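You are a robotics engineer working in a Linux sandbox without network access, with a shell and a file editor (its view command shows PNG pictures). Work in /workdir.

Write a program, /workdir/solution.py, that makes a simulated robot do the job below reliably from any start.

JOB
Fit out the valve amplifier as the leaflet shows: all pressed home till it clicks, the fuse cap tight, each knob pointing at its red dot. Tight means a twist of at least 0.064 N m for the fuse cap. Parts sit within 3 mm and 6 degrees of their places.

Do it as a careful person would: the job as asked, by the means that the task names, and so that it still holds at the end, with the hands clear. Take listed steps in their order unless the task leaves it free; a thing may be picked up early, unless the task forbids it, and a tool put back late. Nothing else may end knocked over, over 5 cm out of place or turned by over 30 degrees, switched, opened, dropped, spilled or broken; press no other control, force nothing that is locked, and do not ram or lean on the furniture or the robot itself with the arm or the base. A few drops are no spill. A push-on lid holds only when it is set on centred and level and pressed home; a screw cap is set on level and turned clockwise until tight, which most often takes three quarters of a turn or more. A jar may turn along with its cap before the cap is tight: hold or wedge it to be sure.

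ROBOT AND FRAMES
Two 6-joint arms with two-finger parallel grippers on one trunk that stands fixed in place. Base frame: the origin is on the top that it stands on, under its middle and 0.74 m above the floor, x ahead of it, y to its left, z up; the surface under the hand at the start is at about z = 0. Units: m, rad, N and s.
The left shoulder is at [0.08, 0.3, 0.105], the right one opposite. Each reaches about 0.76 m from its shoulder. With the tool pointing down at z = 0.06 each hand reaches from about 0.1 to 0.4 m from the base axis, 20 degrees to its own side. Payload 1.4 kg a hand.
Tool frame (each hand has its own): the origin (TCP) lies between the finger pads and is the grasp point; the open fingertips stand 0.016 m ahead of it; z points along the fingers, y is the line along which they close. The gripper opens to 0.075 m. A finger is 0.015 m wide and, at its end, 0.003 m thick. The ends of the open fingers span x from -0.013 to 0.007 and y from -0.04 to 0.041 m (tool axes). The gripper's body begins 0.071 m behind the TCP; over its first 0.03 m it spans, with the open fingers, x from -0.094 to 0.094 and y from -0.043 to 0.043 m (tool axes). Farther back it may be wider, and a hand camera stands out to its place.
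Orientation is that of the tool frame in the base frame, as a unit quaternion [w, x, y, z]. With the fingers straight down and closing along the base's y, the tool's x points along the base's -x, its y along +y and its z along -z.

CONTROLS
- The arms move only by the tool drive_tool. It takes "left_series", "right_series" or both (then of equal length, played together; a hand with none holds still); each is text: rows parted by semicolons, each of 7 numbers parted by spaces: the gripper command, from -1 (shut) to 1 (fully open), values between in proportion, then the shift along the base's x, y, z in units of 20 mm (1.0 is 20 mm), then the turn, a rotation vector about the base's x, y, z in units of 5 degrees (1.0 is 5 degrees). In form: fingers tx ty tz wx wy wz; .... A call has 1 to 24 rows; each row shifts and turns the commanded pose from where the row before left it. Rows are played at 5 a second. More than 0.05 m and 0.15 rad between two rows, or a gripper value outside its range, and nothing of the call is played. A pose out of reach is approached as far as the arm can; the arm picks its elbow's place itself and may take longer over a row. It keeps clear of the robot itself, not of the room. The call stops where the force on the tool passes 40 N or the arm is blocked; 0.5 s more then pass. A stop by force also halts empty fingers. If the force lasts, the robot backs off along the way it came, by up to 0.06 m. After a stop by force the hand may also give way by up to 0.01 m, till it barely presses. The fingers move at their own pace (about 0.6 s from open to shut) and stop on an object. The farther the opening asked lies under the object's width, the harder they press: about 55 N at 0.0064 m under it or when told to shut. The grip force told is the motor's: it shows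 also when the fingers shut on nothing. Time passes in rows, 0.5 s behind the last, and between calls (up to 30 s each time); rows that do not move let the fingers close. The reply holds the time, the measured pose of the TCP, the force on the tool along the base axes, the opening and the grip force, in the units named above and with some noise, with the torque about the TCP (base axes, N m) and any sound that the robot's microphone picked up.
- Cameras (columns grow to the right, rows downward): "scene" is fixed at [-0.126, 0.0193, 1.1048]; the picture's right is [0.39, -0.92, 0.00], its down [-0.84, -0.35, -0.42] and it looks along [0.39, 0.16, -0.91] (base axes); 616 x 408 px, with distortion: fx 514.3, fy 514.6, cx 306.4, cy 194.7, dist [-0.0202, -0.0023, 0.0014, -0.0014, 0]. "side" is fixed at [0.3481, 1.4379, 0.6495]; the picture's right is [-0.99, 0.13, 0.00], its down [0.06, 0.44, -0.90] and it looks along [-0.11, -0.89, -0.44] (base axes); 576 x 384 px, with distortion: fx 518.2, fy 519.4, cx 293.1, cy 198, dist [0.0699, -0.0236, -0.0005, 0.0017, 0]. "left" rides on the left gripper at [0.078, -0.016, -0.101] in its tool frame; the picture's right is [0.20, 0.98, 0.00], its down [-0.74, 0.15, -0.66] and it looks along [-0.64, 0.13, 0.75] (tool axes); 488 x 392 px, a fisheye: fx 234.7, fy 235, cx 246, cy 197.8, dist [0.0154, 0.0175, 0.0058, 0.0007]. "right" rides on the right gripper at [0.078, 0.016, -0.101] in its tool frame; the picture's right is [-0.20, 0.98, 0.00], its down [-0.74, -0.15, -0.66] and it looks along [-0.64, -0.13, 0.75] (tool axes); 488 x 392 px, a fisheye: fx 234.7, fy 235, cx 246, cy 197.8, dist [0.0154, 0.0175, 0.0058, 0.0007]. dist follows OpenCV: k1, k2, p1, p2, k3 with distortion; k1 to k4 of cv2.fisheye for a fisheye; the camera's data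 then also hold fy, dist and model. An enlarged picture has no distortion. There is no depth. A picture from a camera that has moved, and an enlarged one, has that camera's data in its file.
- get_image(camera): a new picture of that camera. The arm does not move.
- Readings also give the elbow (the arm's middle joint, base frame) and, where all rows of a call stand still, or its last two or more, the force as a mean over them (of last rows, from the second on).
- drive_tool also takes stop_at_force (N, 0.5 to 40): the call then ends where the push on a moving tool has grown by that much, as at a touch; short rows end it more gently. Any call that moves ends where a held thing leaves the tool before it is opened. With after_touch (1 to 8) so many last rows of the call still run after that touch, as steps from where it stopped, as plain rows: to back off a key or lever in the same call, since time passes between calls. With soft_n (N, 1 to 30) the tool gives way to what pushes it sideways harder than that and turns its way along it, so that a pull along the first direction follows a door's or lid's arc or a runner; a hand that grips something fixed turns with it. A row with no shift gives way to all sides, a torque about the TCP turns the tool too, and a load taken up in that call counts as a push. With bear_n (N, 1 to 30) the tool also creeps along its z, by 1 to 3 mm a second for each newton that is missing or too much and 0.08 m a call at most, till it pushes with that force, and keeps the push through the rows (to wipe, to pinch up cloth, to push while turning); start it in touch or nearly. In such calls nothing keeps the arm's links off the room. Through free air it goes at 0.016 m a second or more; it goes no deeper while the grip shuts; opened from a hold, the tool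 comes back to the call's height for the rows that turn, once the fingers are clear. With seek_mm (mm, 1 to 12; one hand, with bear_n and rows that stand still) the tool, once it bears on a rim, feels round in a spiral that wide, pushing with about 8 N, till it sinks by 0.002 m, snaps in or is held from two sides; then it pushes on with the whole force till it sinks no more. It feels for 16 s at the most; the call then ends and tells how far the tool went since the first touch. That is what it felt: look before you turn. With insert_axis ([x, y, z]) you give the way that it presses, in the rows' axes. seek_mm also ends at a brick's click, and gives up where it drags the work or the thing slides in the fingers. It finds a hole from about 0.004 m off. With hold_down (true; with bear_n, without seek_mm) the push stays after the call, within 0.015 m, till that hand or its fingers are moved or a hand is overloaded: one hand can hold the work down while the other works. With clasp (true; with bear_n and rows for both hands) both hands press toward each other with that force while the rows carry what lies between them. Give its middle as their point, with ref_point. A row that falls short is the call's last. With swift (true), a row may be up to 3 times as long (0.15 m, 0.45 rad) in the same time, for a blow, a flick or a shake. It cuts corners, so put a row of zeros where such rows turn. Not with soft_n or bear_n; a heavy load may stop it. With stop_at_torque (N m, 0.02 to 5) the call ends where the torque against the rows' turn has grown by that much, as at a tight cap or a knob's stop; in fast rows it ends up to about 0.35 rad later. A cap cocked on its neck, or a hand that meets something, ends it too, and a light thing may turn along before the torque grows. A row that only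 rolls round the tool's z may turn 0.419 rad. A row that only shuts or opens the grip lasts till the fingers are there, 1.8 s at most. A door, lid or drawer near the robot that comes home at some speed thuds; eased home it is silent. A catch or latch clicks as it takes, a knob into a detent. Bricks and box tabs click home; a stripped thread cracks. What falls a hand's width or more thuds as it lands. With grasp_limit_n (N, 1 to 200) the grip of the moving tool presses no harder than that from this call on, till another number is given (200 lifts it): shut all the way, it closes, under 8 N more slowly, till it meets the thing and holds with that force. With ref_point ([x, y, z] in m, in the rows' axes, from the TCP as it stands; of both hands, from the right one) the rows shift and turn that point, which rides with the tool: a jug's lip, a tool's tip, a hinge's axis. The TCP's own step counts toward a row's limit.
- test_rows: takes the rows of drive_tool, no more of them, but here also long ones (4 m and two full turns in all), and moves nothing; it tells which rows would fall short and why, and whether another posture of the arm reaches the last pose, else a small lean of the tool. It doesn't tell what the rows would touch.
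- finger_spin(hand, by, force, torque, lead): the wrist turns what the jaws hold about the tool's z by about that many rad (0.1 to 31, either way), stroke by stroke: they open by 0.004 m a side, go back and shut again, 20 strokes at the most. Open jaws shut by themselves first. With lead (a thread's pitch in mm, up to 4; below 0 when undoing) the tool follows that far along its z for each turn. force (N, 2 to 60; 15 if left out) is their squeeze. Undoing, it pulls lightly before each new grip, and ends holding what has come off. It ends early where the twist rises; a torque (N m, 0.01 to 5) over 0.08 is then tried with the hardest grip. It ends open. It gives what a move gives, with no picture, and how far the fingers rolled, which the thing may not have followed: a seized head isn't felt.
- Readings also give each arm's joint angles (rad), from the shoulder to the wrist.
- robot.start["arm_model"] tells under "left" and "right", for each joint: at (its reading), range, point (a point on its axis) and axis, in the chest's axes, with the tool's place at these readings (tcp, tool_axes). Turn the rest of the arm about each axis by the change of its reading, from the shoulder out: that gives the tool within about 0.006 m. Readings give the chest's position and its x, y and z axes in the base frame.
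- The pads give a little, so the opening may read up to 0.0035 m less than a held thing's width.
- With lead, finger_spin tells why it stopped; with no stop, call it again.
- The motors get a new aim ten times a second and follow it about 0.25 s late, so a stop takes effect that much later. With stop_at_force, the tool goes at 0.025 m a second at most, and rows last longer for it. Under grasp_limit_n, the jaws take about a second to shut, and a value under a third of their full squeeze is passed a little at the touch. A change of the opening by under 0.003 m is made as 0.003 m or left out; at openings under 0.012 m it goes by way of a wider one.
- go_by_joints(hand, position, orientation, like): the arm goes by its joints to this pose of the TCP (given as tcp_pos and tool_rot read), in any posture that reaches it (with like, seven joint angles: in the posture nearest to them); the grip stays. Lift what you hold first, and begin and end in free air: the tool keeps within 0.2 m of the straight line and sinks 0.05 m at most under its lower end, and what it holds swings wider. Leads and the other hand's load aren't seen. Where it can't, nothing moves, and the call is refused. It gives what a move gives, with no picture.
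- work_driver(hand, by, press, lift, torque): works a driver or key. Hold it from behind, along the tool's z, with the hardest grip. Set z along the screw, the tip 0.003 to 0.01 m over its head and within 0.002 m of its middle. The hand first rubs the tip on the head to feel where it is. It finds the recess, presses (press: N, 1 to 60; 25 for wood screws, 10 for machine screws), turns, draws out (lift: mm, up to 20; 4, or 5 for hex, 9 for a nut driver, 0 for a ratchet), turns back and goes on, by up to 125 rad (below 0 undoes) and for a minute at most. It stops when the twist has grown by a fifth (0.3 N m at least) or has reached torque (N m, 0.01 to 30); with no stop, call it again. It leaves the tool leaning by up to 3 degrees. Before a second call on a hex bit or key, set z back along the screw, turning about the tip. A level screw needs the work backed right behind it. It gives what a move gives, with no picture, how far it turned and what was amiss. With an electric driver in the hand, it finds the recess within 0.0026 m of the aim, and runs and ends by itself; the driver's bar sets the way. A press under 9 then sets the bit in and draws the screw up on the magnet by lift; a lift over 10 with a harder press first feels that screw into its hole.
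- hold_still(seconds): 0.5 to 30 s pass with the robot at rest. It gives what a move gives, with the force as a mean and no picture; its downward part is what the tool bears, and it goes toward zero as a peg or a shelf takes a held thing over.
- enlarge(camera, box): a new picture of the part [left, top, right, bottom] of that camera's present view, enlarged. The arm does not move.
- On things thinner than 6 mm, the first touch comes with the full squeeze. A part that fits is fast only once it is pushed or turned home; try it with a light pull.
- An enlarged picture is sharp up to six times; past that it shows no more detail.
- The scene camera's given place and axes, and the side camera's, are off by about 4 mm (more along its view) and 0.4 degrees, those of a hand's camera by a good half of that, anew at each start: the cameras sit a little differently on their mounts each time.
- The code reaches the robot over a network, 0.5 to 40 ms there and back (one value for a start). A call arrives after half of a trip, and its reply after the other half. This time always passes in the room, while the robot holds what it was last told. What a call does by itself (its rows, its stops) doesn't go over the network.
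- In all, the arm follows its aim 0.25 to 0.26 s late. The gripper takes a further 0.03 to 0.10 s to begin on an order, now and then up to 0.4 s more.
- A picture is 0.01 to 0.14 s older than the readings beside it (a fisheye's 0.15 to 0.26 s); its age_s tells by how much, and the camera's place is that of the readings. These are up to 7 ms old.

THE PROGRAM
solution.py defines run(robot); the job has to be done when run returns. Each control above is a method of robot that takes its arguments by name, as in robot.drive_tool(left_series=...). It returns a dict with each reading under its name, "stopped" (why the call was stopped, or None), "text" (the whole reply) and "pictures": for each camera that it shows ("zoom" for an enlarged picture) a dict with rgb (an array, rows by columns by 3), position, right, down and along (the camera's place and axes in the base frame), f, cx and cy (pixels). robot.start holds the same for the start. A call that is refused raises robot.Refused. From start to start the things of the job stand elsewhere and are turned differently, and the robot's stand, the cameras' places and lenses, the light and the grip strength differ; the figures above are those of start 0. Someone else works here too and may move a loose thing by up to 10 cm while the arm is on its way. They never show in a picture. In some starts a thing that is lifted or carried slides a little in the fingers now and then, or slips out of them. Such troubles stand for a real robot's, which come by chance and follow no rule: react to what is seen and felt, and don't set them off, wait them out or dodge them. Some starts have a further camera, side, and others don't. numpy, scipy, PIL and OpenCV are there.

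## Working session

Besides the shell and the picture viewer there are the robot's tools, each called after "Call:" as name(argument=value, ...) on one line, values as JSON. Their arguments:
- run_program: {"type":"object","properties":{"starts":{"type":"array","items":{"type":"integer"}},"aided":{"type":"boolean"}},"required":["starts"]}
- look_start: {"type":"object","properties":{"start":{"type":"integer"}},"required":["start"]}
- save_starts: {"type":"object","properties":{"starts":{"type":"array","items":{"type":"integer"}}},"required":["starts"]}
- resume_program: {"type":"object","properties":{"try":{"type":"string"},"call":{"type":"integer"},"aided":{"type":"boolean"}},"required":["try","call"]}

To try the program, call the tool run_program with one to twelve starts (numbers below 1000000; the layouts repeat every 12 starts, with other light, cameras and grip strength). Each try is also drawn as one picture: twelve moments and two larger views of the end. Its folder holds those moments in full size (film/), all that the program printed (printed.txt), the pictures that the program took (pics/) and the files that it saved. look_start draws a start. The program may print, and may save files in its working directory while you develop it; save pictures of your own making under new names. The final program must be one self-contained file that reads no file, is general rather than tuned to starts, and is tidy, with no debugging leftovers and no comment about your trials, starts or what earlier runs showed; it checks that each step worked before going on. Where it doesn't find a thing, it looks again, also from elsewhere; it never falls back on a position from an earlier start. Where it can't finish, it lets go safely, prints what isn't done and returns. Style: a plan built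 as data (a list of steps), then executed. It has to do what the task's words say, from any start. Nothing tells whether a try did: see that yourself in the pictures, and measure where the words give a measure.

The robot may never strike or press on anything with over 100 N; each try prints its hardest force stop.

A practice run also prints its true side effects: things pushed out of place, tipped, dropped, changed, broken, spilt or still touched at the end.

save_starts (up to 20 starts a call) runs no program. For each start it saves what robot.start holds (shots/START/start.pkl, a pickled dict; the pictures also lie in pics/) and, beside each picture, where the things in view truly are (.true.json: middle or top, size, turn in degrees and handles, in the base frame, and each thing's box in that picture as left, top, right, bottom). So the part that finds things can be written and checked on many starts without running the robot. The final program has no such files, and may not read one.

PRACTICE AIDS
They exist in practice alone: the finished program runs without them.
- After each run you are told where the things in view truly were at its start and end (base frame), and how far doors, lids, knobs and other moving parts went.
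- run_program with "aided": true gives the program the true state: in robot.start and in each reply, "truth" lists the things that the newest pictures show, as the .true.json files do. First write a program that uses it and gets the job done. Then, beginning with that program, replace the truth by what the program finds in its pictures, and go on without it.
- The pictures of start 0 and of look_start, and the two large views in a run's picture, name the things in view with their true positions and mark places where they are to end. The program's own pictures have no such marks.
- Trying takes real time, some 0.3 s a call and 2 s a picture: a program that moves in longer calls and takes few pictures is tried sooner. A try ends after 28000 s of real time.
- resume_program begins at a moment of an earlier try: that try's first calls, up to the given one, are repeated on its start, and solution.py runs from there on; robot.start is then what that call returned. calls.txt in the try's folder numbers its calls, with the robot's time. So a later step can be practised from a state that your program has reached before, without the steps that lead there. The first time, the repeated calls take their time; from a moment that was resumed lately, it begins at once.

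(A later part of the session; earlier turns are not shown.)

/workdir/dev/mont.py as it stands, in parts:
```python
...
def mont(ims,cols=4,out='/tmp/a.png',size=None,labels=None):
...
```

```bash
cd /workdir && cat src/d_models.py src/e_kinematics.py src/f_arm.py
```

```text
# ---------------------------------------------------------------- the kit and the hand, in mm

DECK = 56.9
TRAY = 20.0
OCTAL_SOCKETS = [(-56, 48), (0, 48), (56, 48)]
NOVAL_SOCKETS = [(-132, -35), (-82, -14)]
SHAFTS = [(-40, -52), (15, -52), (70, -52)]
FUSE_HOLDER = (100, -12)
LAMP = (135, -52)


def chassis_shape():
    s = Shape().prism(rectangle(-169.9, 169.9, -89.8, 89.8), -DECK, -2.4, step=6, foot=False)
    for x, y in OCTAL_SOCKETS:
        s.lathe(x, y, [(15.44, 0), (15.44, 11.05), (10.7, 11.05), (10.7, 0), (0, 0)], smooth=(3,))
    for x, y in NOVAL_SOCKETS:
        s.lathe(x, y, [(16.03, 0), (16.03, 1.7), (11.28, 1.7), (11.28, 11.34), (6.96, 11.34), (6.96, 2.4), (0, 2.4)],
                smooth=(0,))
    for x, y in SHAFTS:
        s.prism(polygon(x, y, 7.14, 6, np.pi / 6), 0, 2.64, step=2.4, foot=False)
        s.lathe(x, y, [(2.8, 2.64), (2.8, 13.7), (0, 13.7)]).ring(x, y + 19.5, 3.02, 0)
    s.lathe(*FUSE_HOLDER, [(10.42, 0), (10.42, 2.67), (6.14, 2.67), (6.14, 20.4), (3.57, 20.4), (3.57, 5)], smooth=(5,))
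    s.prism(polygon(*LAMP, 10.15, 6, np.pi / 6), 0, 2.65, step=2.5, foot=False)
    s.lathe(*LAMP, [(4.7, 2.65), (4.7, 11), (0, 11)])
    for x, y in itertools.product((-160, 160), (5, -80)):
        s.ring(x, y, 2.57, 0.65)
    for x in (-128, 128):
        s.prism(rectangle(x - 34.9, x + 34.9, 35.3, 68.6), 0, 57).box(x - 28, x + 28, 22, 84, 0, 53)
    return s


def tray_shape(half_width, holes):
    s = Shape().prism(rectangle(-half_width, half_width, -90, 90), -TRAY, 0, step=3)
    for x, y, r in holes:
        s.ring(x, y, r, 0)
    return s


def valve_shape(base, glass, plate, mica, levels, getter):
    low, high = levels
    s = Shape().lathe(0, 0, base).lathe(0, 0, glass, smooth=range(9), solid=False)
    s.lathe(0, 0, [(plate, low), (plate, high - 0.3)], smooth=(1,)).ring(0, 0, mica, low)
    return s.lathe(0, 0, [(mica, high - 0.3), (mica, high), (0, high)], smooth=(0,)).lathe(0, 0, getter)


def knob_shape():
    s = Shape().lathe(0, 0, [(13.54, 0), (13.54, 3.2), (11.3, 3.2), (11.1, 15.8), (9.86, 17.7), (0, 17.7)], smooth=(3,))
    return s.prism(rectangle(-1.12, 1.12, 0, 11.45), 4, 17.85, step=0.8, foot=False, solid=False)


def fuse_shape():
    s = Shape().lathe(0, 0, [(3.14, 0), (3.14, 6), (2.96, 6)])
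    return s.lathe(0, 0, [(2.96, 6), (2.96, 26)], smooth=(0, 1)).lathe(0, 0, [(3.14, 26), (3.14, 32), (0, 32)])


Kind = namedtuple("Kind", "name shape radius low high hold width entry")
Kind.__doc__ = """A kind of part, upright about its foot (m): its bulk, the TCP's height on it and its width
there, and how far above its seat it first meets what takes it."""


def kind(name, shape, *sizes):
    return Kind(name, shape, *(np.array(sizes) * MM))


OUTPUT = kind("output valve", valve_shape(
    [(15.7, 0), (15.7, 17.9), (0, 17.9)], [(14.94, 17.9), (14.94, 64.3), (10.7, 72.7), (0, 75.5)],
    7.28, 9.78, (26.85, 56.7), [(13.38, 63.05), (11, 72.15), (0, 72.15)]), 15.7, -10, 75.5, 42, 30, 10)
RECTIFIER = kind("rectifier valve", valve_shape(
    [(15.8, 0), (15.8, 17.8), (0, 17.8)], [(14.64, 17.8), (18.65, 47.7), (13.2, 61.2), (13.2, 71.8), (9.3, 79.5), (0, 82)],
    7.3, 9.79, (26.96, 56.6), [(11.63, 71.16), (8.5, 78.05), (0, 78.05)]), 18.7, -10, 82, 48, 37, 10)
PREAMP = kind("preamp valve", valve_shape(
    [(10.1, 0), (10.1, 2.65), (0, 2.65)], [(10.34, 2), (10.34, 39.5), (6, 45.5), (1.3, 50.3)],
    5.05, 6.76, (10.97, 31.3), [(9.3, 38.07), (5.37, 44), (0, 44)]), 10.4, -7, 50.3, 27, 20.7, 7)
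SHIELD = kind("valve shield", Shape().lathe(0, 0, [(13.77, 0), (13.77, 62), (12.53, 64.2), (5.76, 64.2)], smooth=(1,)),
              13.8, 0, 64.2, 32, 27.5, 60)
FUSE = kind("fuse", fuse_shape(), 3.2, 0, 32, 36, 6.3, 18.2)
CAP = kind("fuse cap", Shape().lathe(0, 0, [(10.1, 0), (10.1, 22.85), (8.82, 25.08), (0, 25.08)], smooth=(1,)),
           10.2, 0, 25.1, 22, 20, 2.4)
LENS = kind("pilot lens", Shape().lathe(0, 0, [(8.68, 0), (8.68, 10.2), (6.45, 15.5), (0, 17)], smooth=(1, 2)),
            8.7, 0, 17, 18.5, 17.4, 8.4)
KNOB = kind("knob", knob_shape(), 13.6, 0, 17.9, 21.5, 22.4, 11)

Body = namedtuple("Body", "name shape rest")
CHASSIS = Body("chassis", chassis_shape(), shift(0, 0, DECK * MM))
BLOCK = Body("valve block", tray_shape(65, [(-35, -60, 11.14), (-35, 60, 11.14), (35, 0, 11.14)]), shift(0, 0, TRAY * MM))
BOARD = Body("parts board", tray_shape(85, [(0, 0, 4.25)]), shift(0, 0, TRAY * MM))
STOCK = ([(OUTPUT, BLOCK, -35, y, 0) for y in (-60, 60)] + [(RECTIFIER, BLOCK, 35, 0, 0)]
         + [(PREAMP, BLOCK, 35, y, 0) for y in (-65, 65)] + [(SHIELD, BOARD, x, 62, 0) for x in (-58, 58)]
         + [(FUSE, BOARD, 0, 0, -12), (CAP, BOARD, 58, 0, 0), (LENS, BOARD, -58, 0, 0)]
         + [(KNOB, BOARD, x, -62, 0) for x in (-58, 0, 58)])

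LEAFLET = Shape().hull([(x, y, z) for x in (-212, 212) for y, z in ((-100, 0), (-100, 12), (100, 0), (45, 268), (100, 268))])
FINGER = np.array([(16, -6, 5, 3.0), (12, -7.7, 5.8, 3.6), (-15.7, -29, 5.9, 8.4), (-33, -43, 7, 17),
                   (-50, -92, 8, 24), (-70, -92, 8, 24)])


def bulk(part_kind):
    return Shape().post(0, 0, part_kind.radius / MM, part_kind.low / MM, part_kind.high / MM)


def hand_shape(width):
    """The fingers' outline as the hand's camera sees it, and their solids."""
    s = Shape().box(-94, 8, -43, 43, -101, -62)
    for side in (-1, 1):
        def at(x, thick, z):
            return x, side * (width / MM / 2 + thick), z
        front, inner = (1, 0, 0), (0, -side, 0)
        s.line(at(-7.73, 0, 12), at(-39.51, 0, -30), inner, inner, step=2)
        s.line(at(-6, 0, 13.67), at(0, 0, 14.69), inner, inner, step=0.6)
        s.line(at(5.76, 3.77, 10), at(5.86, 8.4, -15.74), front, front, step=1)
        s.line(at(4.55, 0.4, 16.62), at(4.55, 2.4, 16.62), front, front, step=0.25)
    return s


def hand_solid(width):
    s = Shape().box(-94, 8, -43, 43, -101, -62)
    for side, pair in itertools.product((-1, 1), zip(FINGER, FINGER[1:])):
        s.hull([(x, side * (width / MM / 2 + t), z) for z, back, front, thick in pair
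                for x in (back, front) for t in (0, thick)])
    return s


def hand_balls(width):
    """Balls (x, y, z, r; m) that line the hand."""
    balls = [(x, y, z, 6) for x in np.linspace(-88, 2, 7) for y in np.linspace(-37, 37, 6) for z in (-68, -95)]
    balls += [(85, y, -110, 19) for y in (-17, 17)] + [(35, 0, -115, 14), (-44, 0, -125, 32), (-44, 0, -170, 36)]
    for z in (16, 11, 5, -2, -9, -16, -24, -33, -42, -50, -60):
        back, front, thick = (np.interp(-z, -FINGER[:, 0], FINGER[:, k]) for k in (1, 2, 3))
        balls += [(x, side * (width / MM / 2 + t), z, 0) for side in (-1, 1) for t in (0, thick)
                  for x in np.linspace(back, front, 3 + int((front - back) / 14))]
    return np.array(balls) * MM


def part_balls(part_kind, grasp):
    """Balls (x, y, z, r; m) in the tool's frame that fill a held part."""
    r = part_kind.radius
    levels = np.linspace(part_kind.low, part_kind.high, 7)
    points = [(r * np.cos(a), r * np.sin(a), z) for a in np.arange(8) * np.pi / 4 for z in levels]
    return np.c_[apply(grasp, points), np.full(len(points), MM)]


def camera_mount(side):
    k = 1 if side == "left" else -1
    axes = np.c_[(0.2031 * k, 0.9792, 0), (-0.7381, 0.153 * k, -0.657), (-0.6433, 0.1335 * k, 0.7539)]
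    return frame(Rotation.from_matrix(axes).as_matrix(), (0.078, -0.0165 * k, -0.1007))


# ---------------------------------------------------------------- the arm's geometry and its reading errors

LINKS = [((0, 0, 0), 2), ((0.02, 0, 0), 1), ((0, 0, 0.264), 1), ((-0.06, 0, 0.245), 1), ((0, 0, 0.074), 0), ((0, 0, 0), 2)]
TCP = np.array([0.044, 0, 0.1664])
LOWEST = np.array([-2.58, -1.536, 0.3, -1.536, -1.536, -2.059])
HIGHEST = np.array([2.58, 2.059, 3.054, 1.536, 1.536, 2.059])
STIFFNESS = np.array([80.0, 80.0, 80.0, 10.0, 10.0, 10.0])


def chain(base, q):
    """The frames of the six joints and of the tool, for one posture or a stack of them."""
    frames = [frame(p=base)]
    for k, (step, axis) in enumerate(LINKS):
        frames.append(frames[-1] @ frame(turn(axis, q[..., k]), step))
    return frames[1:] + [frames[-1] @ frame(p=TCP)]


def solve(base, T):
    """The joint angles for a tool pose or a stack of them; not a number where it is out of reach."""
    R = T[..., :3, :3]
    x, y, z = np.moveaxis(T[..., :3, 3] - R @ TCP - base, -1, 0)
    pan = np.arctan2(y, x)
    L = turn(2, -pan) @ R
    pitch = np.arctan2(L[..., 0, 2], L[..., 2, 2]) % (2 * np.pi)
    r, z = np.hypot(x, y) - 0.02 - 0.074 * np.sin(pitch), z - 0.074 * np.cos(pitch)
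    upper, fore = 0.264, np.hypot(0.06, 0.245)
    cosine = (r * r + z * z - upper ** 2 - fore ** 2) / (2 * upper * fore)
    bend = np.arccos(np.where(abs(cosine) <= 1, cosine, np.nan))
    shoulder = np.arctan2(r, z) - np.arctan2(fore * np.sin(bend), upper + fore * np.cos(bend))
    elbow = bend + np.arctan2(0.06, 0.245)
    return np.stack([pan, shoulder, elbow, pitch - shoulder - elbow, -np.arcsin(L[..., 1, 2].clip(-1, 1)),
                     np.arctan2(L[..., 1, 0], L[..., 1, 1])], -1)


def slack(q):
    """How far (rad) a posture is from the nearest joint limit."""
    return np.nan_to_num(np.minimum(q - LOWEST, HIGHEST - q).min(-1), nan=-1.0)


def pointing(yaw, lean):
    """The tool's axes with the fingers down and the camera looking along yaw, the fingers leaning that way."""
    return turn(2, yaw) @ turn(1, np.pi - lean)


def levers(q, point):
    """Each joint's torque under a unit force that pulls a point of the tool downward."""
    frames = chain((0, 0, 0), q)
    point = frames[-1][..., :3, :] @ (*point, 1)
    return -np.stack([np.cross(F[..., :3, axis], point - F[..., :3, 3])[..., 2]
                      for F, (_, axis) in zip(frames, LINKS)], -1)


def sag(q, flex):
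    """How far each joint gives under the arm's weight, which acts about at the hand."""
    return flex * levers(q, (-0.03, 0, -0.1))


def true_tool(base, q, error):
    """The tool's true pose. The error holds the joints' offsets and flex, the stand's shift and a local rest."""
    offsets, flex, stand, rest = error.reshape(4, 6)
    return frame(p=base) @ nudge(stand) @ chain((0, 0, 0), q + offsets + sag(q, flex))[-1] @ nudge(rest)


def read_posture(base, T, error):
    """The joint readings at which the tool truly has the pose T."""
    offsets, flex, stand, rest = error.reshape(4, 6)
    q = solve((0, 0, 0), inv(frame(p=base) @ nudge(stand)) @ T @ inv(nudge(rest))) - offsets
    return q - sag(q - sag(q, flex), flex)


class Belief:
    """A Kalman filter over named groups of numbers: each arm's errors and each thing's place."""

    def __init__(self):
        self.mean, self.spread, self.index = np.zeros(0), np.zeros((0, 0)), {}

    def __getitem__(self, name):
        return self.mean[self.index[name]]

    def set(self, name, mean, sizes):
        if name not in self.index:
            self.index[name] = len(self.mean) + np.arange(len(mean))
            self.mean, self.spread = np.pad(self.mean, (0, len(mean))), np.pad(self.spread, (0, len(mean)))
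        self.fade(self.index[name], 0.0, sizes)
        self.mean[self.index[name]] = mean

    def fade(self, index, keep, sizes):
        self.mean[index] *= keep
        self.spread[index] *= keep
        self.spread[:, index] *= keep
        self.loosen(index, np.sqrt(1 - keep ** 2) * np.asarray(sizes))

    def loosen(self, index, sizes):
        self.spread[index, index] += np.square(sizes)

    def expect(self, model, names):
        """The pose that a model of these groups predicts, its slope by all numbers, and its spread."""
        values = [self[name] for name in names]
        pose, slope = model(*values), np.zeros((6, len(self.mean)))
        for k, name in enumerate(names):
            for step, column in zip(1e-6 * np.eye(len(values[k])), self.index[name]):
                slope[:, column] = twist(inv(pose) @ model(*values[:k], values[k] + step, *values[k + 1:])) / 1e-6
        return pose, slope, slope @ self.spread @ slope.T + 1e-10 * np.eye(6)

    def correct(self, model, names, pose, spread):
        """Takes in a pose and its spread, both found with the expected ones as their prior."""
        _, slope, before = self.expect(model, names)
        gain = self.spread @ slope.T @ np.linalg.inv(before)
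        for _ in range(3):
            self.mean += gain @ twist(inv(model(*[self[name] for name in names])) @ pose)
        self.spread -= gain @ (before - spread) @ gain.T


# ---------------------------------------------------------------- driving an arm

OPEN = 0.075
REST_SIZES = np.r_[[1.2 * MM] * 3, [0.5 * DEG] * 3]
ERROR_MEAN = np.r_[np.zeros(6), 0, 0.017, 0.023, 0.008, 0, 0, 0.005, 0, 0.001, 0, -0.9 * DEG, 0, np.zeros(6)]
ERROR_SIZES = np.r_[np.array([0.4, 0.7, 1.3, 1.6, 2.0, 2.0]) * DEG, 0, 0.008, 0.01, 0.01, 0.01, 0,
                    [20 * MM] * 3, [0.5 * DEG] * 3, REST_SIZES]


class Failure(Exception):
    """A step that did not work out."""


def step_between(A, B):
    return np.r_[B[:3, 3] - A[:3, 3], rotvec(B[:3, :3] @ A[:3, :3].T)]


class Arm:
    """One arm. Postures are in joint readings; tool poses are true ones, as far as the belief knows them."""

    def __init__(self, robot, side, belief):
        self.robot, self.side, self.belief = robot, side, belief
        self.sign = 1 if side == "left" else -1
        self.base = np.array([0.06, 0.3 * self.sign, 0.105])
        self.mount = camera_mount(side)
        self.mount_spread = np.diag(np.r_[2.3 * MM, 2.3 * MM, 4.5 * MM, [0.25 * DEG] * 3] ** 2)
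        self.opening, self.q, self.aimed, self.clicked = OPEN, None, None, False
        belief.set(side, ERROR_MEAN, ERROR_SIZES)
        self.read(robot.start)
        self.trust_start()

    def trust_start(self):
        """At the start the TCP's place is read well, though its axes are not."""
        def place(error):
            return frame(p=true_tool(self.base, self.q, error)[:3, 3])
        expected, _, before = self.belief.expect(place, [self.side])
        gain = before @ np.linalg.inv(before + (3 * MM) ** 2 * np.eye(6))
        step = gain @ twist(inv(expected) @ frame(p=self.reading[:3, 3]))
        self.belief.correct(place, [self.side], expected @ nudge(step), before - gain @ before)

    def read(self, reply):
        w, x, y, z = reply[self.side + "_tool_rot"]
        self.reading = frame(Rotation.from_quat([x, y, z, w]).as_matrix(), reply[self.side + "_tcp_pos"])
        self.width = reply[self.side + "_gripper_width"]
        self.force = np.array(reply[self.side + "_contact_force"])
        self.clicked |= "heard: snap" in reply.get("text", "")
        before, self.q = self.q, solve(self.base, self.reading)
        if before is not None:
            keep = np.exp(-0.03 - norm(self.q - before) / 0.8)
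            self.belief.fade(self.belief.index[self.side][-6:], keep, REST_SIZES)
        return reply

    @property
    def tool(self):
        return self.tool_at(self.q)

    def tool_at(self, q):
        return true_tool(self.base, q, self.belief[self.side])

    def posture_for(self, tool):
        return read_posture(self.base, tool, self.belief[self.side])

    def drive(self, steps, **options):
        """Plays steps of (shift, rotation vector) in the base's axes."""
        grip = np.clip(2 * self.opening / OPEN - 1, -1, 1)
        rows = [" ".join(f"{v:.4f}" for v in (grip, *step[:3] / 0.02, *step[3:] / (5 * DEG))) for step in np.array(steps)]
        for k in range(0, len(rows), 24):
            reply = self.read(self.robot.drive_tool(**{self.side + "_series": ";".join(rows[k:k + 24])}, **options))
            if reply["stopped"]:
                break
        return reply

    def wait(self, rows=1, **options):
        return self.drive(np.zeros((rows, 6)), **options)

    def set_opening(self, opening, **options):
        self.opening = opening
        return self.wait(2, **options)

    def follow(self, readings, **options):
        self.aimed = None
        return self.drive([step_between(A, B) for A, B in zip([self.reading, *readings], readings)], **options)

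    def glide(self, *postures):
        """Goes through the postures, straight in the joints."""
        readings = []
        for a, b in zip([self.q, *postures], postures):
            for count in itertools.count(1):
                poses = chain(self.base, np.linspace(a, b, count + 1))[-1]
                turned = norm(rotvec(poses[1:, :3, :3] @ poses[:-1, :3, :3].transpose(0, 2, 1)))
                if turned.max() < 0.12 and norm(np.diff(poses[:, :3, 3], axis=0)).max() < 0.03:
                    break
            readings += list(poses[1:])
        return self.follow(readings)

    def slide(self, tool, pace=0.012, **options):
        """Goes straight to a tool pose."""
        q = self.posture_for(tool)
        if slack(q) < -0.05:
            raise Failure("a pose is out of reach")
        goal = chain(self.base, q)[-1]
        way, turned = goal[:3, 3] - self.reading[:3, 3], rotvec(goal[:3, :3] @ self.reading[:3, :3].T)
        count = int(max(norm(way) / pace, norm(turned) / 0.08)) + 1
        return self.follow([frame(rotmat(turned * k) @ self.reading[:3, :3], self.reading[:3, 3] + way * k)
                            for k in np.arange(1, count + 1) / count], **options)

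    def reach(self, tool, near=0.6 * MM, tries=4):
        """Goes to a tool pose and makes up for the joints' friction."""
        for _ in range(tries):
            self.slide(tool)
            miss = twist(inv(self.tool) @ tool)
            if norm(miss[:3]) < near and norm(miss[3:]) < near / 0.05:
                break

    def lean(self, tools, force, trim=np.zeros(3), **options):
        """Goes through tool poses while pushing straight down: each soft joint is set off as far as it will give."""
        q = self.posture_for(np.array(tools))
        goals = chain(self.base, q + force * levers(q, (0, 0, 0)) / STIFFNESS)[-1]
        first = step_between(self.reading if self.aimed is None else self.aimed, goals[0]) + np.r_[trim, 0, 0, 0]
        count = int(max(norm(first[:3]) / 0.005, norm(first[3:]) / 0.08)) + 1
        steps = [first / count] * count + [step_between(A, B) for A, B in zip(goals, goals[1:])]
        reply = self.drive(steps + [np.zeros(6)] * 2, **options)
        self.aimed = None if reply["stopped"] else goals[-1]
        return reply

    def wide_picture(self):
        return Picture(self.robot.get_image(camera=self.side)["pictures"][self.side])

    def close_up(self, wide, points, least=80):
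        """An enlarged picture of the part of the view that holds these points (camera's frame)."""
        pixels = wide.project(points)
        low, high = pixels.min(0), pixels.max(0)
        half = np.clip((high - low).max() / 2 + 8, least / 2, 100)
        middle = np.clip((low + high) / 2, half + 1, np.array([wide.width, wide.height]) - half - 1)
        box = [int(v) for v in (*middle - half, *middle + half)]
        return Picture(self.robot.enlarge(camera=self.side, box=box)["pictures"]["zoom"])

    def find_mount(self):
        """Refines where the camera sits on the hand from how it sees the empty fingers."""
        shape, prior = hand_shape(self.width), inv(self.mount)
        wide = self.wide_picture()
        close = self.close_up(wide, apply(prior, shape.creases[:, 0]))
        carry = carry_spread(self.mount)
        fit = fit_shape([close, wide], shape, prior, carry @ self.mount_spread @ carry.T)
        if fit.share > 0.4:
            self.mount, carry = inv(fit.pose), carry_spread(fit.pose)
            self.mount_spread = carry @ fit.spread @ carry.T + np.diag(np.r_[[0.2 * MM] * 3, 0, 0, 0] ** 2)
        return fit.share > 0.4
```

```bash
cd /workdir && cat src/g_bench.py src/h_job.py
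```

```text
# ---------------------------------------------------------------- what stands on the table

class Part:
    """A part of the kit, with its pose on the body that it rests on or in the hand that holds it."""

    def __init__(self, part_kind, parent, pose):
        self.kind, self.parent, self.pose, self.spread = part_kind, parent, pose, None


class Bench:
    def __init__(self, belief):
        self.belief, self.bodies, self.parts = belief, [], []
        robot_feet = Shape().post(0, 0, 45, 0, 900).box(-2000, 2000, -2000, 2000, -100, 0)
        self.fixtures = [(robot_feet.post(60, 300, 55, 0, 150).post(60, -300, 55, 0, 150), frame())]

    def add(self, body, place, sizes):
        self.bodies.append(body)
        self.belief.set(body.name, place, sizes)

    def pose(self, body):
        return flat(*self.belief[body.name]) @ body.rest

    def pose_of(self, part):
        return (part.parent.tool if isinstance(part.parent, Arm) else self.pose(part.parent)) @ part.pose

    def parts_on(self, parent, but=()):
        return [part for part in self.parts if part.parent is parent and part not in but]

    def solids(self, but=()):
        """Everything that a hand must keep off, as (shape, pose)."""
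        found = list(self.fixtures)
        for body in self.bodies:
            shape = Shape().add(body.shape, frame())
            for part in self.parts_on(body, but):
                shape.add(bulk(part.kind), part.pose)
            if len(shape.tubes) or shape.hulls:
                found.append((shape, self.pose(body)))
        return found

    def covers(self, arm, but=()):
        """What may hide things from a hand's camera, as (shape, pose in the camera's frame, margin)."""
        back = inv(arm.tool @ arm.mount)
        found = [(hand_solid(arm.width), inv(arm.mount), MM)]
        found += [(bulk(part.kind), inv(arm.mount) @ part.pose, MM) for part in self.parts_on(arm, but)]
        for body in self.bodies:
            if body not in but:
                found.append((body.shape, back @ self.pose(body), 2 * MM))
                found += [(bulk(part.kind), back @ self.pose_of(part), MM) for part in self.parts_on(body, but)]
        return found

    def sight(self, arm, body, pictures, doubt=()):
        """Finds a body with the parts on it in a hand's pictures, and learns from it where both are."""
        def model(error, place):
            return inv(true_tool(arm.base, arm.q, error) @ arm.mount) @ flat(*place) @ body.rest

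        names, shape = [arm.side, body.name], Shape().add(body.shape, frame())
        for part in self.parts_on(body, doubt):
            shape.add(part.kind.shape, part.pose)
        prior, _, spread = self.belief.expect(model, names)
        fit = fit_shape(pictures, shape, prior, spread, self.covers(arm, [body]))
        if fit.share > 0.3:
            self.belief.correct(model, names, fit.pose, fit.spread)
        return fit.share > 0.3


def clearances(arm, postures, balls, solids):
    """For each posture and each solid, the least distance from the hand and forearm to it."""
    frames = chain(arm.base, postures)
    tools = arm.tool_at(postures)
    points = np.einsum("nij,pj->npi", tools[:, :3, :3], balls[:, :3]) + tools[:, None, :3, 3]
    elbow, wrist, knuckle = (F[:, :3, 3] for F in frames[2:5])
    links = np.stack([knuckle, wrist, (2 * wrist + elbow) / 3, (wrist + 2 * elbow) / 3], 1)
    points, radii = np.concatenate([points, links], 1), np.r_[balls[:, 3], [0.055] * 4]
    return np.concatenate([(shape.gaps(apply(inv(pose), points.reshape(-1, 3))).reshape(-1, *points.shape[:2])
                            - radii).min(2) for shape, pose in solids]).T


def crowding(gaps, wanted):
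    return (np.maximum(1 - gaps / wanted, 0) ** 2).sum(-1)


HIGH_POSTURES = [(-0.2, 1.35, 1.45), (-0.7, 1.7, 1.45), (-0.5, 1.0, 1.45)]


def route(arm, goal, balls, solids):
    """Postures that lead to goal: as short a way as keeps well off everything."""
    def raised(q, high, share):
        return np.r_[q[0], q[1:4] + share * (np.array(high) - q[1:4]), q[4:]]

    ways = [[goal]]
    for high, share in itertools.product(HIGH_POSTURES, (0.35, 0.7, 1.0)):
        ways.append([raised(arm.q, high, share), raised(goal, high, share), goal])
    best, least = None, np.inf
    for way in ways:
        legs = list(zip([arm.q, *way], way))
        length = sum(abs(b - a).max() for a, b in legs)
        if length < least:
            path = np.concatenate([np.linspace(a, b, int(abs(b - a).max() / 0.05) + 2) for a, b in legs])
            gaps = clearances(arm, path, balls, solids)
            cost = length + 3 * crowding(gaps, 0.03).sum()
            if cost < least and gaps.min() > min(3 * MM, gaps[[0, -1]].min() - MM):
                best, least = way, cost
    if best is None:
        raise Failure("no free way")
    return best


def outlook(arm, tools, points):
    """How well the camera sees these points beside the fingers, from 0 to about 1, for each tool pose."""
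    local = np.einsum("nji,npj->npi", tools[:, :3, :3], points - tools[:, None, :3, 3])
    rays = unit(local - arm.mount[:3, 3])
    across, down, _ = np.moveaxis(rays @ arm.mount[:3, :3], -1, 0)
    tips = arm.mount[:3, 3] + rays * (0.11 / np.maximum(rays[..., 2:], 0.05))
    free = (tips[..., 0] > 0.008) | ((abs(tips[..., 1]) > 0.04) & (tips[..., 0] > -0.05))
    return np.sqrt((free & (abs(across) < 0.75) & (abs(down) < 0.66)).mean(1))


def rate(arm, tools, lifts, opening, solids, landmarks):
    """A cost for working at each tool pose and at these shifts from it; infinite where it can't be done."""
    postures = np.stack([arm.posture_for(frame(p=lift) @ tools) for lift in lifts], 1)
    room = slack(postures).min(1)
    cost, good = np.full(len(tools), np.inf), np.flatnonzero(room > 0.03)
    if len(good):
        gaps = clearances(arm, postures[good].reshape(-1, 6), hand_balls(opening), solids)
        gaps = gaps.reshape(len(good), len(lifts), -1).min(1)
        cost[good] = (4 * crowding(gaps, 0.016) + 3 * np.maximum(1 - room[good] / 0.2, 0) ** 2
                      + 0.1 * postures[good, 0, 5] ** 2 + 0.3 * np.maximum(postures[good, 0, 1] - 0.5, 0)
                      + 1.5 * (1 - outlook(arm, tools[good], landmarks)) + np.where(gaps.min(1) < MM, np.inf, 0))
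    return cost


# ---------------------------------------------------------------- the work

Step = namedtuple("Step", "label kind seat")
Way = namedtuple("Way", "cost arm part grasp setting")
YAWS = np.arange(24) * 15 * DEG
LEANS = np.array([-20, -10, 0, 10, 20, 30]) * DEG
PLAY = 0.014
STROKE = 5


def seat(place, z):
    return shift(place[0] * MM, place[1] * MM, z * MM)


PLAN = [
    Step("first output valve", OUTPUT, seat(OCTAL_SOCKETS[0], 11.05)),
    Step("second output valve", OUTPUT, seat(OCTAL_SOCKETS[1], 11.05)),
    Step("rectifier valve", RECTIFIER, seat(OCTAL_SOCKETS[2], 11.05)),
    Step("preamp valve V1", PREAMP, seat(NOVAL_SOCKETS[0], 11.34)),
    Step("preamp valve V2", PREAMP, seat(NOVAL_SOCKETS[1], 11.34)),
    Step("shield over V1", SHIELD, seat(NOVAL_SOCKETS[0], 1.7)),
    Step("shield over V2", SHIELD, seat(NOVAL_SOCKETS[1], 1.7)),
    Step("fuse", FUSE, seat(FUSE_HOLDER, 2.2)),
    Step("fuse cap", CAP, seat(FUSE_HOLDER, 18)),
    Step("pilot lens", LENS, seat(LAMP, 2.65)),
    Step("volume knob", KNOB, seat(SHAFTS[0], 2.64)),
    Step("bass knob", KNOB, seat(SHAFTS[1], 2.64)),
    Step("treble knob", KNOB, seat(SHAFTS[2], 2.64)),
]


def above(pose, height):
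    return shift(0, 0, height) @ pose


class Job:
    def __init__(self, robot):
        self.robot, self.belief = robot, Belief()
        self.arms = [Arm(robot, side, self.belief) for side in ("left", "right")]
        self.bench = Bench(self.belief)

    def balls(self, arm):
        held = [part_balls(part.kind, part.pose) for part in self.bench.parts_on(arm)]
        return np.concatenate([hand_balls(max(arm.opening, arm.width)), *held])

    def travel(self, arm, goal):
        if arm.glide(*route(arm, goal, self.balls(arm), self.bench.solids()))["stopped"]:
            raise Failure("the arm was stopped on its way")

    def park(self, arm):
        self.travel(arm, np.array([1.5 * arm.sign, -0.05, 1.25, 1.45, 0, 0]))

    def landmarks(self, body):
        points = body.shape.creases[:, 0]
        return apply(self.bench.pose(body), points[::max(len(points) // 150, 1)])

    def clear_top(self, part_kind):
        """How far the hand must rise from its hold for the fingertips to stand well above the part."""
        return part_kind.high - part_kind.hold + 0.016 + 0.012

    def choose(self, step):
        """The best arm, part, grasp and setting-down for a step."""
        bench, part_kind, ways = self.bench, step.kind, []
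        goal = bench.pose(CHASSIS) @ step.seat
        holds = frame(pointing(YAWS[:, None], LEANS), (0, 0, part_kind.hold))
        opening, top = part_kind.width + PLAY, self.clear_top(part_kind)
        for arm in self.arms:
            lifts = np.outer([0, part_kind.entry, max(part_kind.entry + 0.015, top)], UP)
            setting = rate(arm, goal @ holds.reshape(-1, 4, 4), lifts, opening, bench.solids(),
                           self.landmarks(CHASSIS)).reshape(holds.shape[:2])
            if part_kind is CAP:
                setting[:, LEANS != 0] = np.inf
                setting = np.max([np.roll(setting, k, 0) for k in range(STROKE + 1)], 0)
            for part in bench.parts:
                if part.kind is part_kind and part.parent in (BLOCK, BOARD) and np.isfinite(setting).any():
                    taking = rate(arm, bench.pose_of(part) @ holds.reshape(-1, 4, 4), np.outer([0, top / 2, top], UP),
                                  opening, bench.solids([part]), self.landmarks(part.parent)).reshape(holds.shape[:2])
                    cost = taking[:, None] + setting[None] + 3 * LEANS ** 2
                    if part_kind is KNOB:
                        cost[~np.eye(len(YAWS), dtype=bool)] = np.inf
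                    i, j, k = np.unravel_index(np.argmin(cost), cost.shape)
                    ways.append(Way(cost[i, j, k], arm, part, holds[i, k], holds[j, k]))
        ways = [way for way in ways if np.isfinite(way.cost)]
        if not ways:
            raise Failure("no way to reach it")
        return min(ways, key=lambda way: way.cost)

    def pictures(self, arm, *spots):
        """A wide picture, and a close one of the spots: (part kind, pose in the base frame)."""
        arm.wait()
        wide, back = arm.wide_picture(), inv(arm.tool @ arm.mount)
        points = np.concatenate([part_balls(part_kind, back @ pose)[:, :3] for part_kind, pose in spots])
        return [wide, arm.close_up(wide, points)]

    def look(self, arm, body, *spots):
        pictures = self.pictures(arm, *spots)
        if not self.bench.sight(arm, body, pictures):
            raise Failure(f"the {body.name} is not where it was")
        return pictures

    def take(self, way):
        arm, part, bench = way.arm, way.part, self.bench
        top = self.clear_top(part.kind)
        arm.opening = part.kind.width + PLAY
        self.travel(arm, arm.posture_for(above(bench.pose_of(part) @ way.grasp, top + 0.005)))
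        for height in (top, top - 0.008, 0):
            self.look(arm, part.parent, (part.kind, bench.pose_of(part)))
            arm.reach(above(bench.pose_of(part) @ way.grasp, height))
        self.look(arm, part.parent, (part.kind, bench.pose_of(part)))
        arm.reach(bench.pose_of(part) @ way.grasp)
        arm.set_opening(0, grasp_limit_n=GRIP)
        arm.wait(2)
        if abs(arm.width - part.kind.width) > 0.005:
            raise Failure("the fingers missed it")
        part.parent, part.pose = arm, inv(arm.tool) @ bench.pose_of(part)
        part.pose[1, 3] = 0
        part.spread = np.diag(np.r_[1.0 * MM, 1.0 * MM, 0.5 * MM, 2 * DEG, 2 * DEG, 1 * DEG] ** 2)
        arm.slide(above(arm.tool, 0.015), pace=0.005)
        arm.slide(above(arm.tool, top - 0.015))

    def see_held(self, arm, part, pictures):
        fit = fit_shape(pictures[::-1], part.kind.shape, inv(arm.mount) @ part.pose, part.spread,
                        self.bench.covers(arm, [part, *self.bench.bodies]))
        part.pose = arm.mount @ fit.pose
        return fit

    def aim(self, arm, part, goal, setting):
        """The tool pose that puts the held part at goal, turned about its axis as the setting has it."""
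        if part.kind is KNOB:
            return goal @ inv(part.pose)
        axis, foot = part.pose[:3, 2], part.pose[:3, 3]
        R = (goal @ setting)[:3, :3]
        R = swing(R @ axis, goal[:3, 2]) @ R
        return frame(R, goal[:3, 3] - R @ foot)

    def bring(self, step, way):
        arm, part, bench = way.arm, way.part, self.bench

        def target(height):
            return self.aim(arm, part, above(bench.pose(CHASSIS) @ step.seat, part.kind.entry + height), way.setting)

        self.travel(arm, arm.posture_for(target(0.015)))
        for height in (0.012, 0.005, 0.003):
            pictures = self.look(arm, CHASSIS, (part.kind, bench.pose_of(part)))
            self.see_held(arm, part, pictures)
            arm.reach(target(height))

    def offset(self, step, part):
        """The part's pose from its seat."""
        return inv(self.bench.pose(CHASSIS) @ step.seat) @ self.bench.pose_of(part)

    def push(self, step, way, force, trim=0.0, stir=0.0):
        """Aims the held part at its seat's axis, as deep as it is now, and pushes it down with this force.

        A share (trim) of what it is off is made up for good; stir is the radius of a spiral that closes on the axis.
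        """
        seat_pose, off = self.bench.pose(CHASSIS) @ step.seat, self.offset(step, way.part)[:3, 3]
        tool = self.aim(way.arm, way.part, above(seat_pose, off[2]), way.setting)
        spiral = [shift(*(stir * k / 20 * np.array([np.cos(k), np.sin(k), 0]))) @ tool for k in range(20, 0, -1)]
        way.arm.lean((spiral if stir else []) + [tool], force, -trim * seat_pose[:3, :2] @ off[:2])
        return off[2] - self.offset(step, way.part)[2, 3]

    def sink(self, step, way, force):
        """Lets the held part down until it bears on something with this force."""
        rests = 0
        while rests < 2 and self.offset(step, way.part)[2, 3] > -0.006:
            moved = self.push(step, way, force + 0.5 * rests, trim=0.5 * (rests == 0))
            rests = 0 if moved > 0.7 * MM else rests + 1


GRIP = 200
```

```bash
cd /workdir && cat dev/hooks.py dev/x4.py dev/x6.py dev/lib.py dev/mont.py
```

```text
# ======== dev hooks
import pickle, time, os
np.set_printoptions(precision=2,suppress=True,linewidth=200)
LOG=[]; VERB=True
class Spy:
    def __init__(s,robot): s._r=robot; s.start=robot.start; s.Refused=robot.Refused; s.n=0; s.truth=list(robot.start.get('truth',[])); s.last_truth=[]
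    def __getattr__(s,name):
        f=getattr(s._r,name)
        def call(**k):
            r=f(**k); s.n+=1
            if 'truth' in r: s.last_truth=r['truth']
            ex=[l for l in r['text'].split('\n') if not l.startswith(('left_','right_','chest','time','left joints','right joints','Picture','picture','stops so far'))]
            if (ex and name not in('get_image','enlarge')) or r['stopped']: print(f'   !{s.n}',name,[e[:170] for e in ex])
            return r
        return call
def tw(T): d=twist(T); return f'{(d[:3]/MM).round(1)} {(d[3:]/DEG).round(1)}'
_fit=fit_shape
def fit_shape(pictures,shape,prior,spread,covers=(),**k):
    t=time.time(); f=_fit(pictures,shape,prior,spread,covers,**k)
    who=__import__('sys')._getframe(1).f_code.co_name
    LOG.append(dict(who=who,pics=[p.data for p in pictures],prior=prior,spread=spread,fit=tuple(f),n=SPY.n,shape=shape.__dict__,covers=[(c.__dict__,p,m) for c,p,m in covers],truth=SPY.last_truth))
    if VERB: print(f'     fit#{len(LOG)-1} {who} call {SPY.n} share {f.share:.2f} n {f.count} step {tw(inv(prior)@f.pose)} {time.time()-t:.1f}s')
    return f
def save_log():
    for l in LOG:
        for p in l['pics']:
            if 'rgb' in p and 'jpg' not in p: p['jpg']=cv2.imencode('.jpg',p['rgb'],[cv2.IMWRITE_JPEG_QUALITY,97,cv2.IMWRITE_JPEG_SAMPLING_FACTOR,cv2.IMWRITE_JPEG_SAMPLING_FACTOR_444])[1]
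    pickle.dump([{**l,'pics':[{k:v for k,v in p.items() if k!='rgb'} for p in l['pics']]} for l in LOG],open('log.pkl','wb'))
def true_survey(job,T):
    def find(n): return [t for t in T if n in t['name']]
    def fr(t): return flat(*t['centre'][:2],t['yaw']*DEG)
    rng=np.random.default_rng(0); b=job.bench
    for body,F in ((CHASSIS,fr(find('chassis')[0])),(BOARD,fr(find('fuse cap')[0])@shift(-0.058,0,0)),(BLOCK,fr(find('rectif')[0])@shift(-0.035,0,0))):
        b.add(body,np.r_[F[:2,3],yaw_of(F)],(6*MM,6*MM,1*DEG))
    b.fixtures.append((LEAFLET,fr(find('leaflet')[0]) if find('leaflet') else flat(0.55,-0.07,-90*DEG)))
    lying=[t for t in find('output') if t['centre'][2]<0.03]
    for k,(kd,body,*p) in enumerate(STOCK):
        if not (k==0 and lying): b.parts.append(Part(kd,body,shift(*np.array(p)*MM)))
    return lying
def show(job,arm,tag,name=None):
    r=arm.wait(3); s=arm.side
    print(f'  {tag}: call {SPY.n} tool {(arm.tool[:3,3]/MM).round(1)} F {r.get(s+"_mean force",r[s+"_contact_force"])} Tq {r[s+"_ft_torque"]} w {arm.width} ff {r[s+"_finger_force"]}')
def truth_in_chassis(name):
    T=SPY.last_truth; C=SPY.C
    for t in T:
        if name in t['name'] and 'chassis' not in t['name']:
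            p=apply(inv(C),t['centre'])/MM
            if norm(p[:2]-SPY.at[:2,3]/MM)<25: print('     truth',t['name'],p.round(1),'tilt',t.get('tilt'),'yaw',round(wrap(t['yaw']*DEG-yaw_of(C))/DEG),t.get('foot_top_z'))
def begin(robot):
    global SPY
    SPY=Spy(robot); job=Job(SPY)
    for a in job.arms:
        a.glide(np.r_[a.q[0],0,1.45,1.45,0,0]); a.glide(np.array([1.5*a.sign,-0.05,1.25,1.45,0,0]))
    r=SPY.get_image(camera='scene'); T=r['truth']+SPY.truth
    t=[t for t in T if 'chassis' in t['name']][0]; SPY.C=flat(*t['centre'][:2],t['yaw']*DEG)
    job.lying=true_survey(job,T)
    for a in job.arms:
        for w in (0.075,0.045):
            a.set_opening(w); a.wait(1); a.find_mount()
        print(a.side,'mount',((a.mount-camera_mount(a.side))[:3,3]/MM).round(1))
    return job
def run(robot):
    global VERB,GRIP
    VERB=False
    try:
        job=begin(robot)
        for step in (PLAN[10],PLAN[11],PLAN[7],PLAN[8]):
            way=job.choose(step); SPY.at=step.seat
            arm,part=way.arm,way.part; s=arm.side
            print('==',step.label,arm.side,round(way.cost,2),'lean',np.degrees(np.arccos(-way.grasp[2,2])).round(),'call',SPY.n)
            for a in job.arms:
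                if a is not arm and abs(a.q[0]-1.5*a.sign)>0.1: job.park(a)
            job.take(way); print('   width',arm.width); job.bring(step,way); print('   in hand',tw(way.grasp@part.pose))
            def rel():
                P=job.offset(step,part); return f"{(P[:3,3]/MM).round(1)} tilt {(P[:2,2]/DEG).round(1)} yaw {yaw_of(P)/DEG:.1f}"
            nm={'fuse':'ceramic','fuse cap':'fuse cap','knob':'knob'}[part.kind.name]
            def state(tag):
                pics=job.look(arm,CHASSIS,(part.kind,job.bench.pose_of(part))); f=job.see_held(arm,part,pics)
                print('    part vs seat',tag,rel(),round(f.share,2)); truth_in_chassis(nm)
            def push(step,way,f,**k):
                m=Job.push(job,step,way,f,**k); print(f'  f {f} {k}: call {SPY.n} {rel()} F {arm.force}'); return m
            job.push=push; arm.clicked=False
            H=lambda: job.offset(step,part)[2,3]
            job.sink(step,way,2)
            for k,r in enumerate((3,4,4,5,5,6,4,5,6)):
                if H()<part.kind.entry-2*MM or (part.kind is CAP and k>1): break
                if k%2==1: state('rim')
                job.push(step,way,2,trim=0.7,stir=r*MM); job.sink(step,way,2)
            print('   SEARCHES',k)
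            state('sunk')
            if part.kind is KNOB:
                f=2
                while f<30 and not arm.clicked: f+=2; job.push(step,way,f)
                for f in (f*0.5,0,0): job.push(step,way,f)
            if part.kind is FUSE:
                for f in (4,6,8,4,0,0): job.push(step,way,f)
            if part.kind is CAP:
                tot=0; base=way.setting
                for stroke in range(7):
                    for a in range(1,9):
                        way=way._replace(setting=frame(turn(2,-a*10*DEG))@base)
                        job.push(step,way,3); r=arm.wait(1); tot+=10
                        print('      turned',tot,'Tq',r[s+'_ft_torque'],'q6',round(arm.q[5],2))
                        if abs(r[s+'_ft_torque'][2])>0.2: break
                    state('turned')
                    job.push(step,way,0)
                    if abs(r[s+'_ft_torque'][2])>0.2: break
                    arm.set_opening(0.03); way=way._replace(setting=base)
                    arm.reach(job.aim(arm,part,above(job.bench.pose(CHASSIS)@step.seat,H()),base))
                    arm.set_opening(0); arm.wait(2)
            arm.set_opening(part.kind.width+PLAY); arm.wait(1)
            part.parent,part.pose=CHASSIS,step.seat
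            arm.slide(above(arm.tool,job.clear_top(part.kind)))
            job.look(arm,CHASSIS,(part.kind,job.bench.pose_of(part))); truth_in_chassis(nm)
    except Failure as e: print('FAIL',e)
    finally: save_log()
    print('\n'*1+'.'*1500)
def run(robot):
    global VERB,GRIP
    VERB=False
    try:
        job=begin(robot)
        for step in (PLAN[7],PLAN[8]):
            way=job.choose(step); SPY.at=step.seat
            arm,part=way.arm,way.part; s=arm.side
            print('==',step.label,arm.side,round(way.cost,2),'lean',np.degrees(np.arccos(-way.grasp[2,2])).round(),'call',SPY.n)
            for a in job.arms:
                if a is not arm and abs(a.q[0]-1.5*a.sign)>0.1: job.park(a)
            job.take(way); job.bring(step,way)
            def rel():
                P=job.offset(step,part); return f"{(P[:3,3]/MM).round(1)} tilt {(P[:2,2]/DEG).round(1)} yaw {yaw_of(P)/DEG:.1f}"
            nm={'fuse':'ceramic','fuse cap':'fuse cap','knob':'knob'}[part.kind.name]
            def state(tag):
                pics=job.look(arm,CHASSIS,(part.kind,job.bench.pose_of(part))); f=job.see_held(arm,part,pics)
                print('    part vs seat',tag,rel(),round(f.share,2)); truth_in_chassis(nm)
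            H=lambda: job.offset(step,part)[2,3]
            job.sink(step,way,2)
            for k,r in enumerate((3,4,4,5,5,6,4,5,6)):
                if H()<part.kind.entry-1.5*MM: break
                if k%2==1: state('rim')
                job.push(step,way,2,trim=0.7,stir=r*MM); job.sink(step,way,2)
            print('   SEARCHES',k,rel())
            job.push(step,way,0)
            if part.kind is CAP:
                state('on')
                def tq(n=6): return np.mean([arm.wait()[s+'_ft_torque'][2] for _ in range(n)]).round(3)
                def tool(a): return job.aim(arm,part,above(job.bench.pose(CHASSIS)@step.seat,H()),frame(turn(2,-a))@way.setting)
                def regrip(g):
                    arm.lean([arm.tool],0); arm.set_opening(0.03); arm.reach(tool(0),tries=2); arm.set_opening(0,grasp_limit_n=g); arm.wait(3)
                g=16; tot=0; arm.set_opening(0,grasp_limit_n=g)
                for stroke in range(30):
                    r=arm.lean([tool(a*5*DEG) for a in range(16)],2); T=tq()
                    a=wrap(yaw_of(tool(0))-yaw_of(arm.tool)); tot+=a/DEG
                    print('   stroke',stroke,'turned',round(tot),'Tq',T,rel(),'ff',r[s+'_finger_force'],'w',arm.width,r['stopped']); SPY.get_image(camera=s); truth_in_chassis(nm)
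                    regrip(g)
                    if T>0.06: break
                for g in (16,25,40,200):
                    regrip(g); print('  grip',g,'rest',tq())
                    for a in (1,2,4,6,9,12,20,30):
                        r=arm.lean([tool(a*DEG)],2); T=tq(3); SPY.get_image(camera=s)
                        print('     ',a,'Tq',T,'ff',r[s+'_finger_force'],[(t['yaw'],t['foot_top_z']) for t in SPY.last_truth if nm in t['name']])
                arm.lean([arm.tool],0)
            arm.set_opening(part.kind.width+PLAY); arm.wait(1)
            part.parent,part.pose=CHASSIS,step.seat
            arm.slide(above(arm.tool,job.clear_top(part.kind)))
            job.look(arm,CHASSIS,(part.kind,job.bench.pose_of(part))); truth_in_chassis(nm)
    except Failure as e: print('FAIL',e)
    finally: save_log()
    print(' '*1500)
import glob,pickle,sys,time
for f in sorted(glob.glob('/workdir/src/[a-y]*.py')): exec(compile(open(f).read(),f,'exec'))
from mont import mont
np.set_printoptions(precision=4,suppress=True,linewidth=170)
def draw(pic,items,scale=1,gain=1.0):
    im=cv2.resize(np.clip(pic.rgb*float(gain),0,255).astype(np.uint8),None,fx=scale,fy=scale,interpolation=cv2.INTER_CUBIC)
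    for k,(shape,pose,covers) in enumerate(items):
        e=visible_edges(pic,shape,pose,covers)
        for u,v in (e.pixels+0.5)*scale-0.5: cv2.circle(im,(int(u*8),int(v*8)),6,[(0,255,255),(255,0,255),(255,255,0),(0,255,0)][k%4],-1,cv2.LINE_AA,3)
    return im
def mkshape(d):
    s=Shape(); s.__dict__.update(d); return s
def load(path):
    L=pickle.load(open(path,'rb'))
    for l in L:
        l['P']=lambda l=l:[Picture({**p,'rgb':cv2.imdecode(p['jpg'],1)}) for p in l['pics']]
        l['S']=mkshape(l['shape']); l['C']=[(mkshape(c),p,m) for c,p,m in l['covers']]; l['fit']=Fit(*l['fit'])
    return L
def tw(T): d=twist(T); return f'{(d[:3]/MM).round(1)} {(d[3:]/DEG).round(1)}'
import numpy as np, cv2
def mont(ims,cols=4,out='/tmp/a.png',size=None,labels=None):
    if size: ims=[cv2.resize(i,size,interpolation=cv2.INTER_AREA) for i in ims]
    h=max(i.shape[0] for i in ims); w=max(i.shape[1] for i in ims); rows=(len(ims)+cols-1)//cols
    W=np.zeros((rows*h,cols*w,3),np.uint8)
    for k,i in enumerate(ims):
        if i.ndim==2: i=np.dstack([i]*3)
        y,x=k//cols*h,k%cols*w
        W[y:y+i.shape[0],x:x+i.shape[1]]=np.clip(i,0,255)
        if labels is not None: cv2.putText(W,str(labels[k]),(x+3,y+14),0,0.5,(0,255,255),1,cv2.LINE_AA)
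    cv2.imwrite(out,W[:,:,::-1])
```

```bash
cd /workdir && ls runs | tr '\n' ' '; echo; ls runs/007_* runs/008_* | head -60; ls shots/3 shots/3/pics; cat shots/3/pics/*scene.true.json | head -c 2500
```

```text
002_start0 003_start0 004_start2 004_start7 005_start2 007_start2 007_start5 007_start7 008_start18 008_start4 008_start8 008_start9 009_start0 010_start2 011_start2 012_start2 013_start2 013_start31 013_start9 014_start0 014_start2 014_start7 015_start2 015_start7 016_start0 016_start2 016_start9 017_start2 017_start5 017_start9 018_start2 018_start5 018_start9 019_start2 019_start9 
runs/007_start2:
calls.txt
film
film.png
log.pkl
pics
printed.txt
solution.py

runs/007_start5:
calls.txt
film
film.png
log.pkl
pics
printed.txt
solution.py

runs/007_start7:
calls.txt
film
film.png
log.pkl
pics
printed.txt
solution.py

runs/008_start18:
calls.txt
film
film.png
log.pkl
pics
printed.txt
solution.py

runs/008_start4:
calls.txt
film
film.png
log.pkl
pics
printed.txt
solution.py

runs/008_start8:
calls.txt
film
film.png
log.pkl
pics
printed.txt
solution.py

runs/008_start9:
calls.txt
film
film.png
log.pkl
pics
shots/3:
pics
start.pkl

shots/3/pics:
000_left.json
000_left.png
000_left.true.json
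000_right.json
000_right.png
000_right.true.json
000_scene.json
000_scene.png
000_scene.true.json
000_side.json
000_side.png
000_side.true.json
{"time_s": 0.0, "things": [{"name": "valve amplifier chassis", "centre": [0.269, 0.071, 0.057], "size": [0.34, 0.18, 0.114], "yaw": 82.0, "tilt": 0, "foot_top_z": [0.0, 0.114], "box": [224, 101, 412, 240]}, {"name": "ceramic fuse", "centre": [0.245, -0.25, 0.024], "size": [0.006, 0.006, 0.032], "yaw": -104.0, "tilt": 0, "foot_top_z": [0.008, 0.04], "box": [466, 214, 473, 220]}, {"name": "output valve", "centre": [0.17, 0.448, 0.015], "size": [0.032, 0.032, 0.085], "yaw": -110.0, "tilt": 91, "foot_top_z": [-0.004, 0.035], "box": [115, 158, 149, 191]}, {"name": "output valve", "centre": [0.314, 0.376, 0.052], "size": [0.032, 0.032, 0.085], "yaw": -96.0, "tilt": 0, "foot_top_z": [0.01, 0.095]}, {"name": "rectifier valve", "centre": [0.247, 0.312, 0.056], "size": [0.037, 0.037, 0.092], "yaw": -96.0, "tilt": 0, "foot_top_z": [0.01, 0.102], "box": [192, 136, 213, 162]}, {"name": "preamp valve", "centre": [0.182, 0.319, 0.042], "size": [0.021, 0.021, 0.057], "yaw": -96.0, "tilt": 0, "foot_top_z": [0.013, 0.07], "box": [188, 171, 198, 186]}, {"name": "valve shield", "centre": [0.319, -0.208, 0.052], "size": [0.028, 0.028, 0.064], "yaw": -104.0, "tilt": 0, "foot_top_z": [0.02, 0.084], "box": [448, 164, 470, 186]}, {"name": "preamp valve", "centre": [0.311, 0.306, 0.042], "size": [0.021, 0.021, 0.057], "yaw": -96.0, "tilt": 0, "foot_top_z": [0.013, 0.07], "box": [209, 115, 222, 132]}, {"name": "valve shield", "centre": [0.292, -0.321, 0.052], "size": [0.028, 0.028, 0.064], "yaw": -104.0, "tilt": 0, "foot_top_z": [0.02, 0.084], "box": [500, 189, 525, 212]}, {"name": "pointer knob", "centre": [0.199, -0.179, 0.029], "size": [0.024, 0.024, 0.018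], "yaw": -104.0, "tilt": 0, "foot_top_z": [0.02, 0.038], "box": [424, 224, 437, 238]}, {"name": "pointer knob", "centre": [0.185, -0.235, 0.029], "size": [0.024, 0.024, 0.018], "yaw": -104.0, "tilt": 0, "foot_top_z": [0.02, 0.038], "box": [450, 238, 465, 251]}, {"name": "pointer knob", "centre": [0.171, -0.292, 0.029], "size": [0.024, 0.024, 0.018], "yaw": -104.0, "tilt": 0, "foot_top_z": [0.02, 0.038], "box": [476, 251, 491, 265]}, {"name": "fuse cap", "centre": [0.232, -0.306, 0.033], "size": [0.021, 0.021, 0.025], "yaw": -104.0, "tilt": 0, "foot_top_z": [0.02, 0.045], "box": [490, 223, 504, 236]}, {"name": "pilot lens", "centre": [0.259, -0.193, 0.029], "size": [0.018, 0.018, 0.017], "yaw": -104.0, "tilt": 0, "foot_top_z": [0.02, 0.037], "box": [438, 200, 448, 209]}, {"name": "valve block", "centre": [0.25, 0.347, 0.01], "si
```

```bash
cd /workdir/dev && cat > m1.py <<'E'
from mont import *
import glob
ims=[cv2.imread(glob.glob(f'/workdir/shots/{k}/pics/*scene.png')[0])[:,:,::-1] for k in range(12)]
mont(ims,cols=3,size=(616,408),labels=list(range(12)))
E
python m1.py
```

```text
(no output)
```

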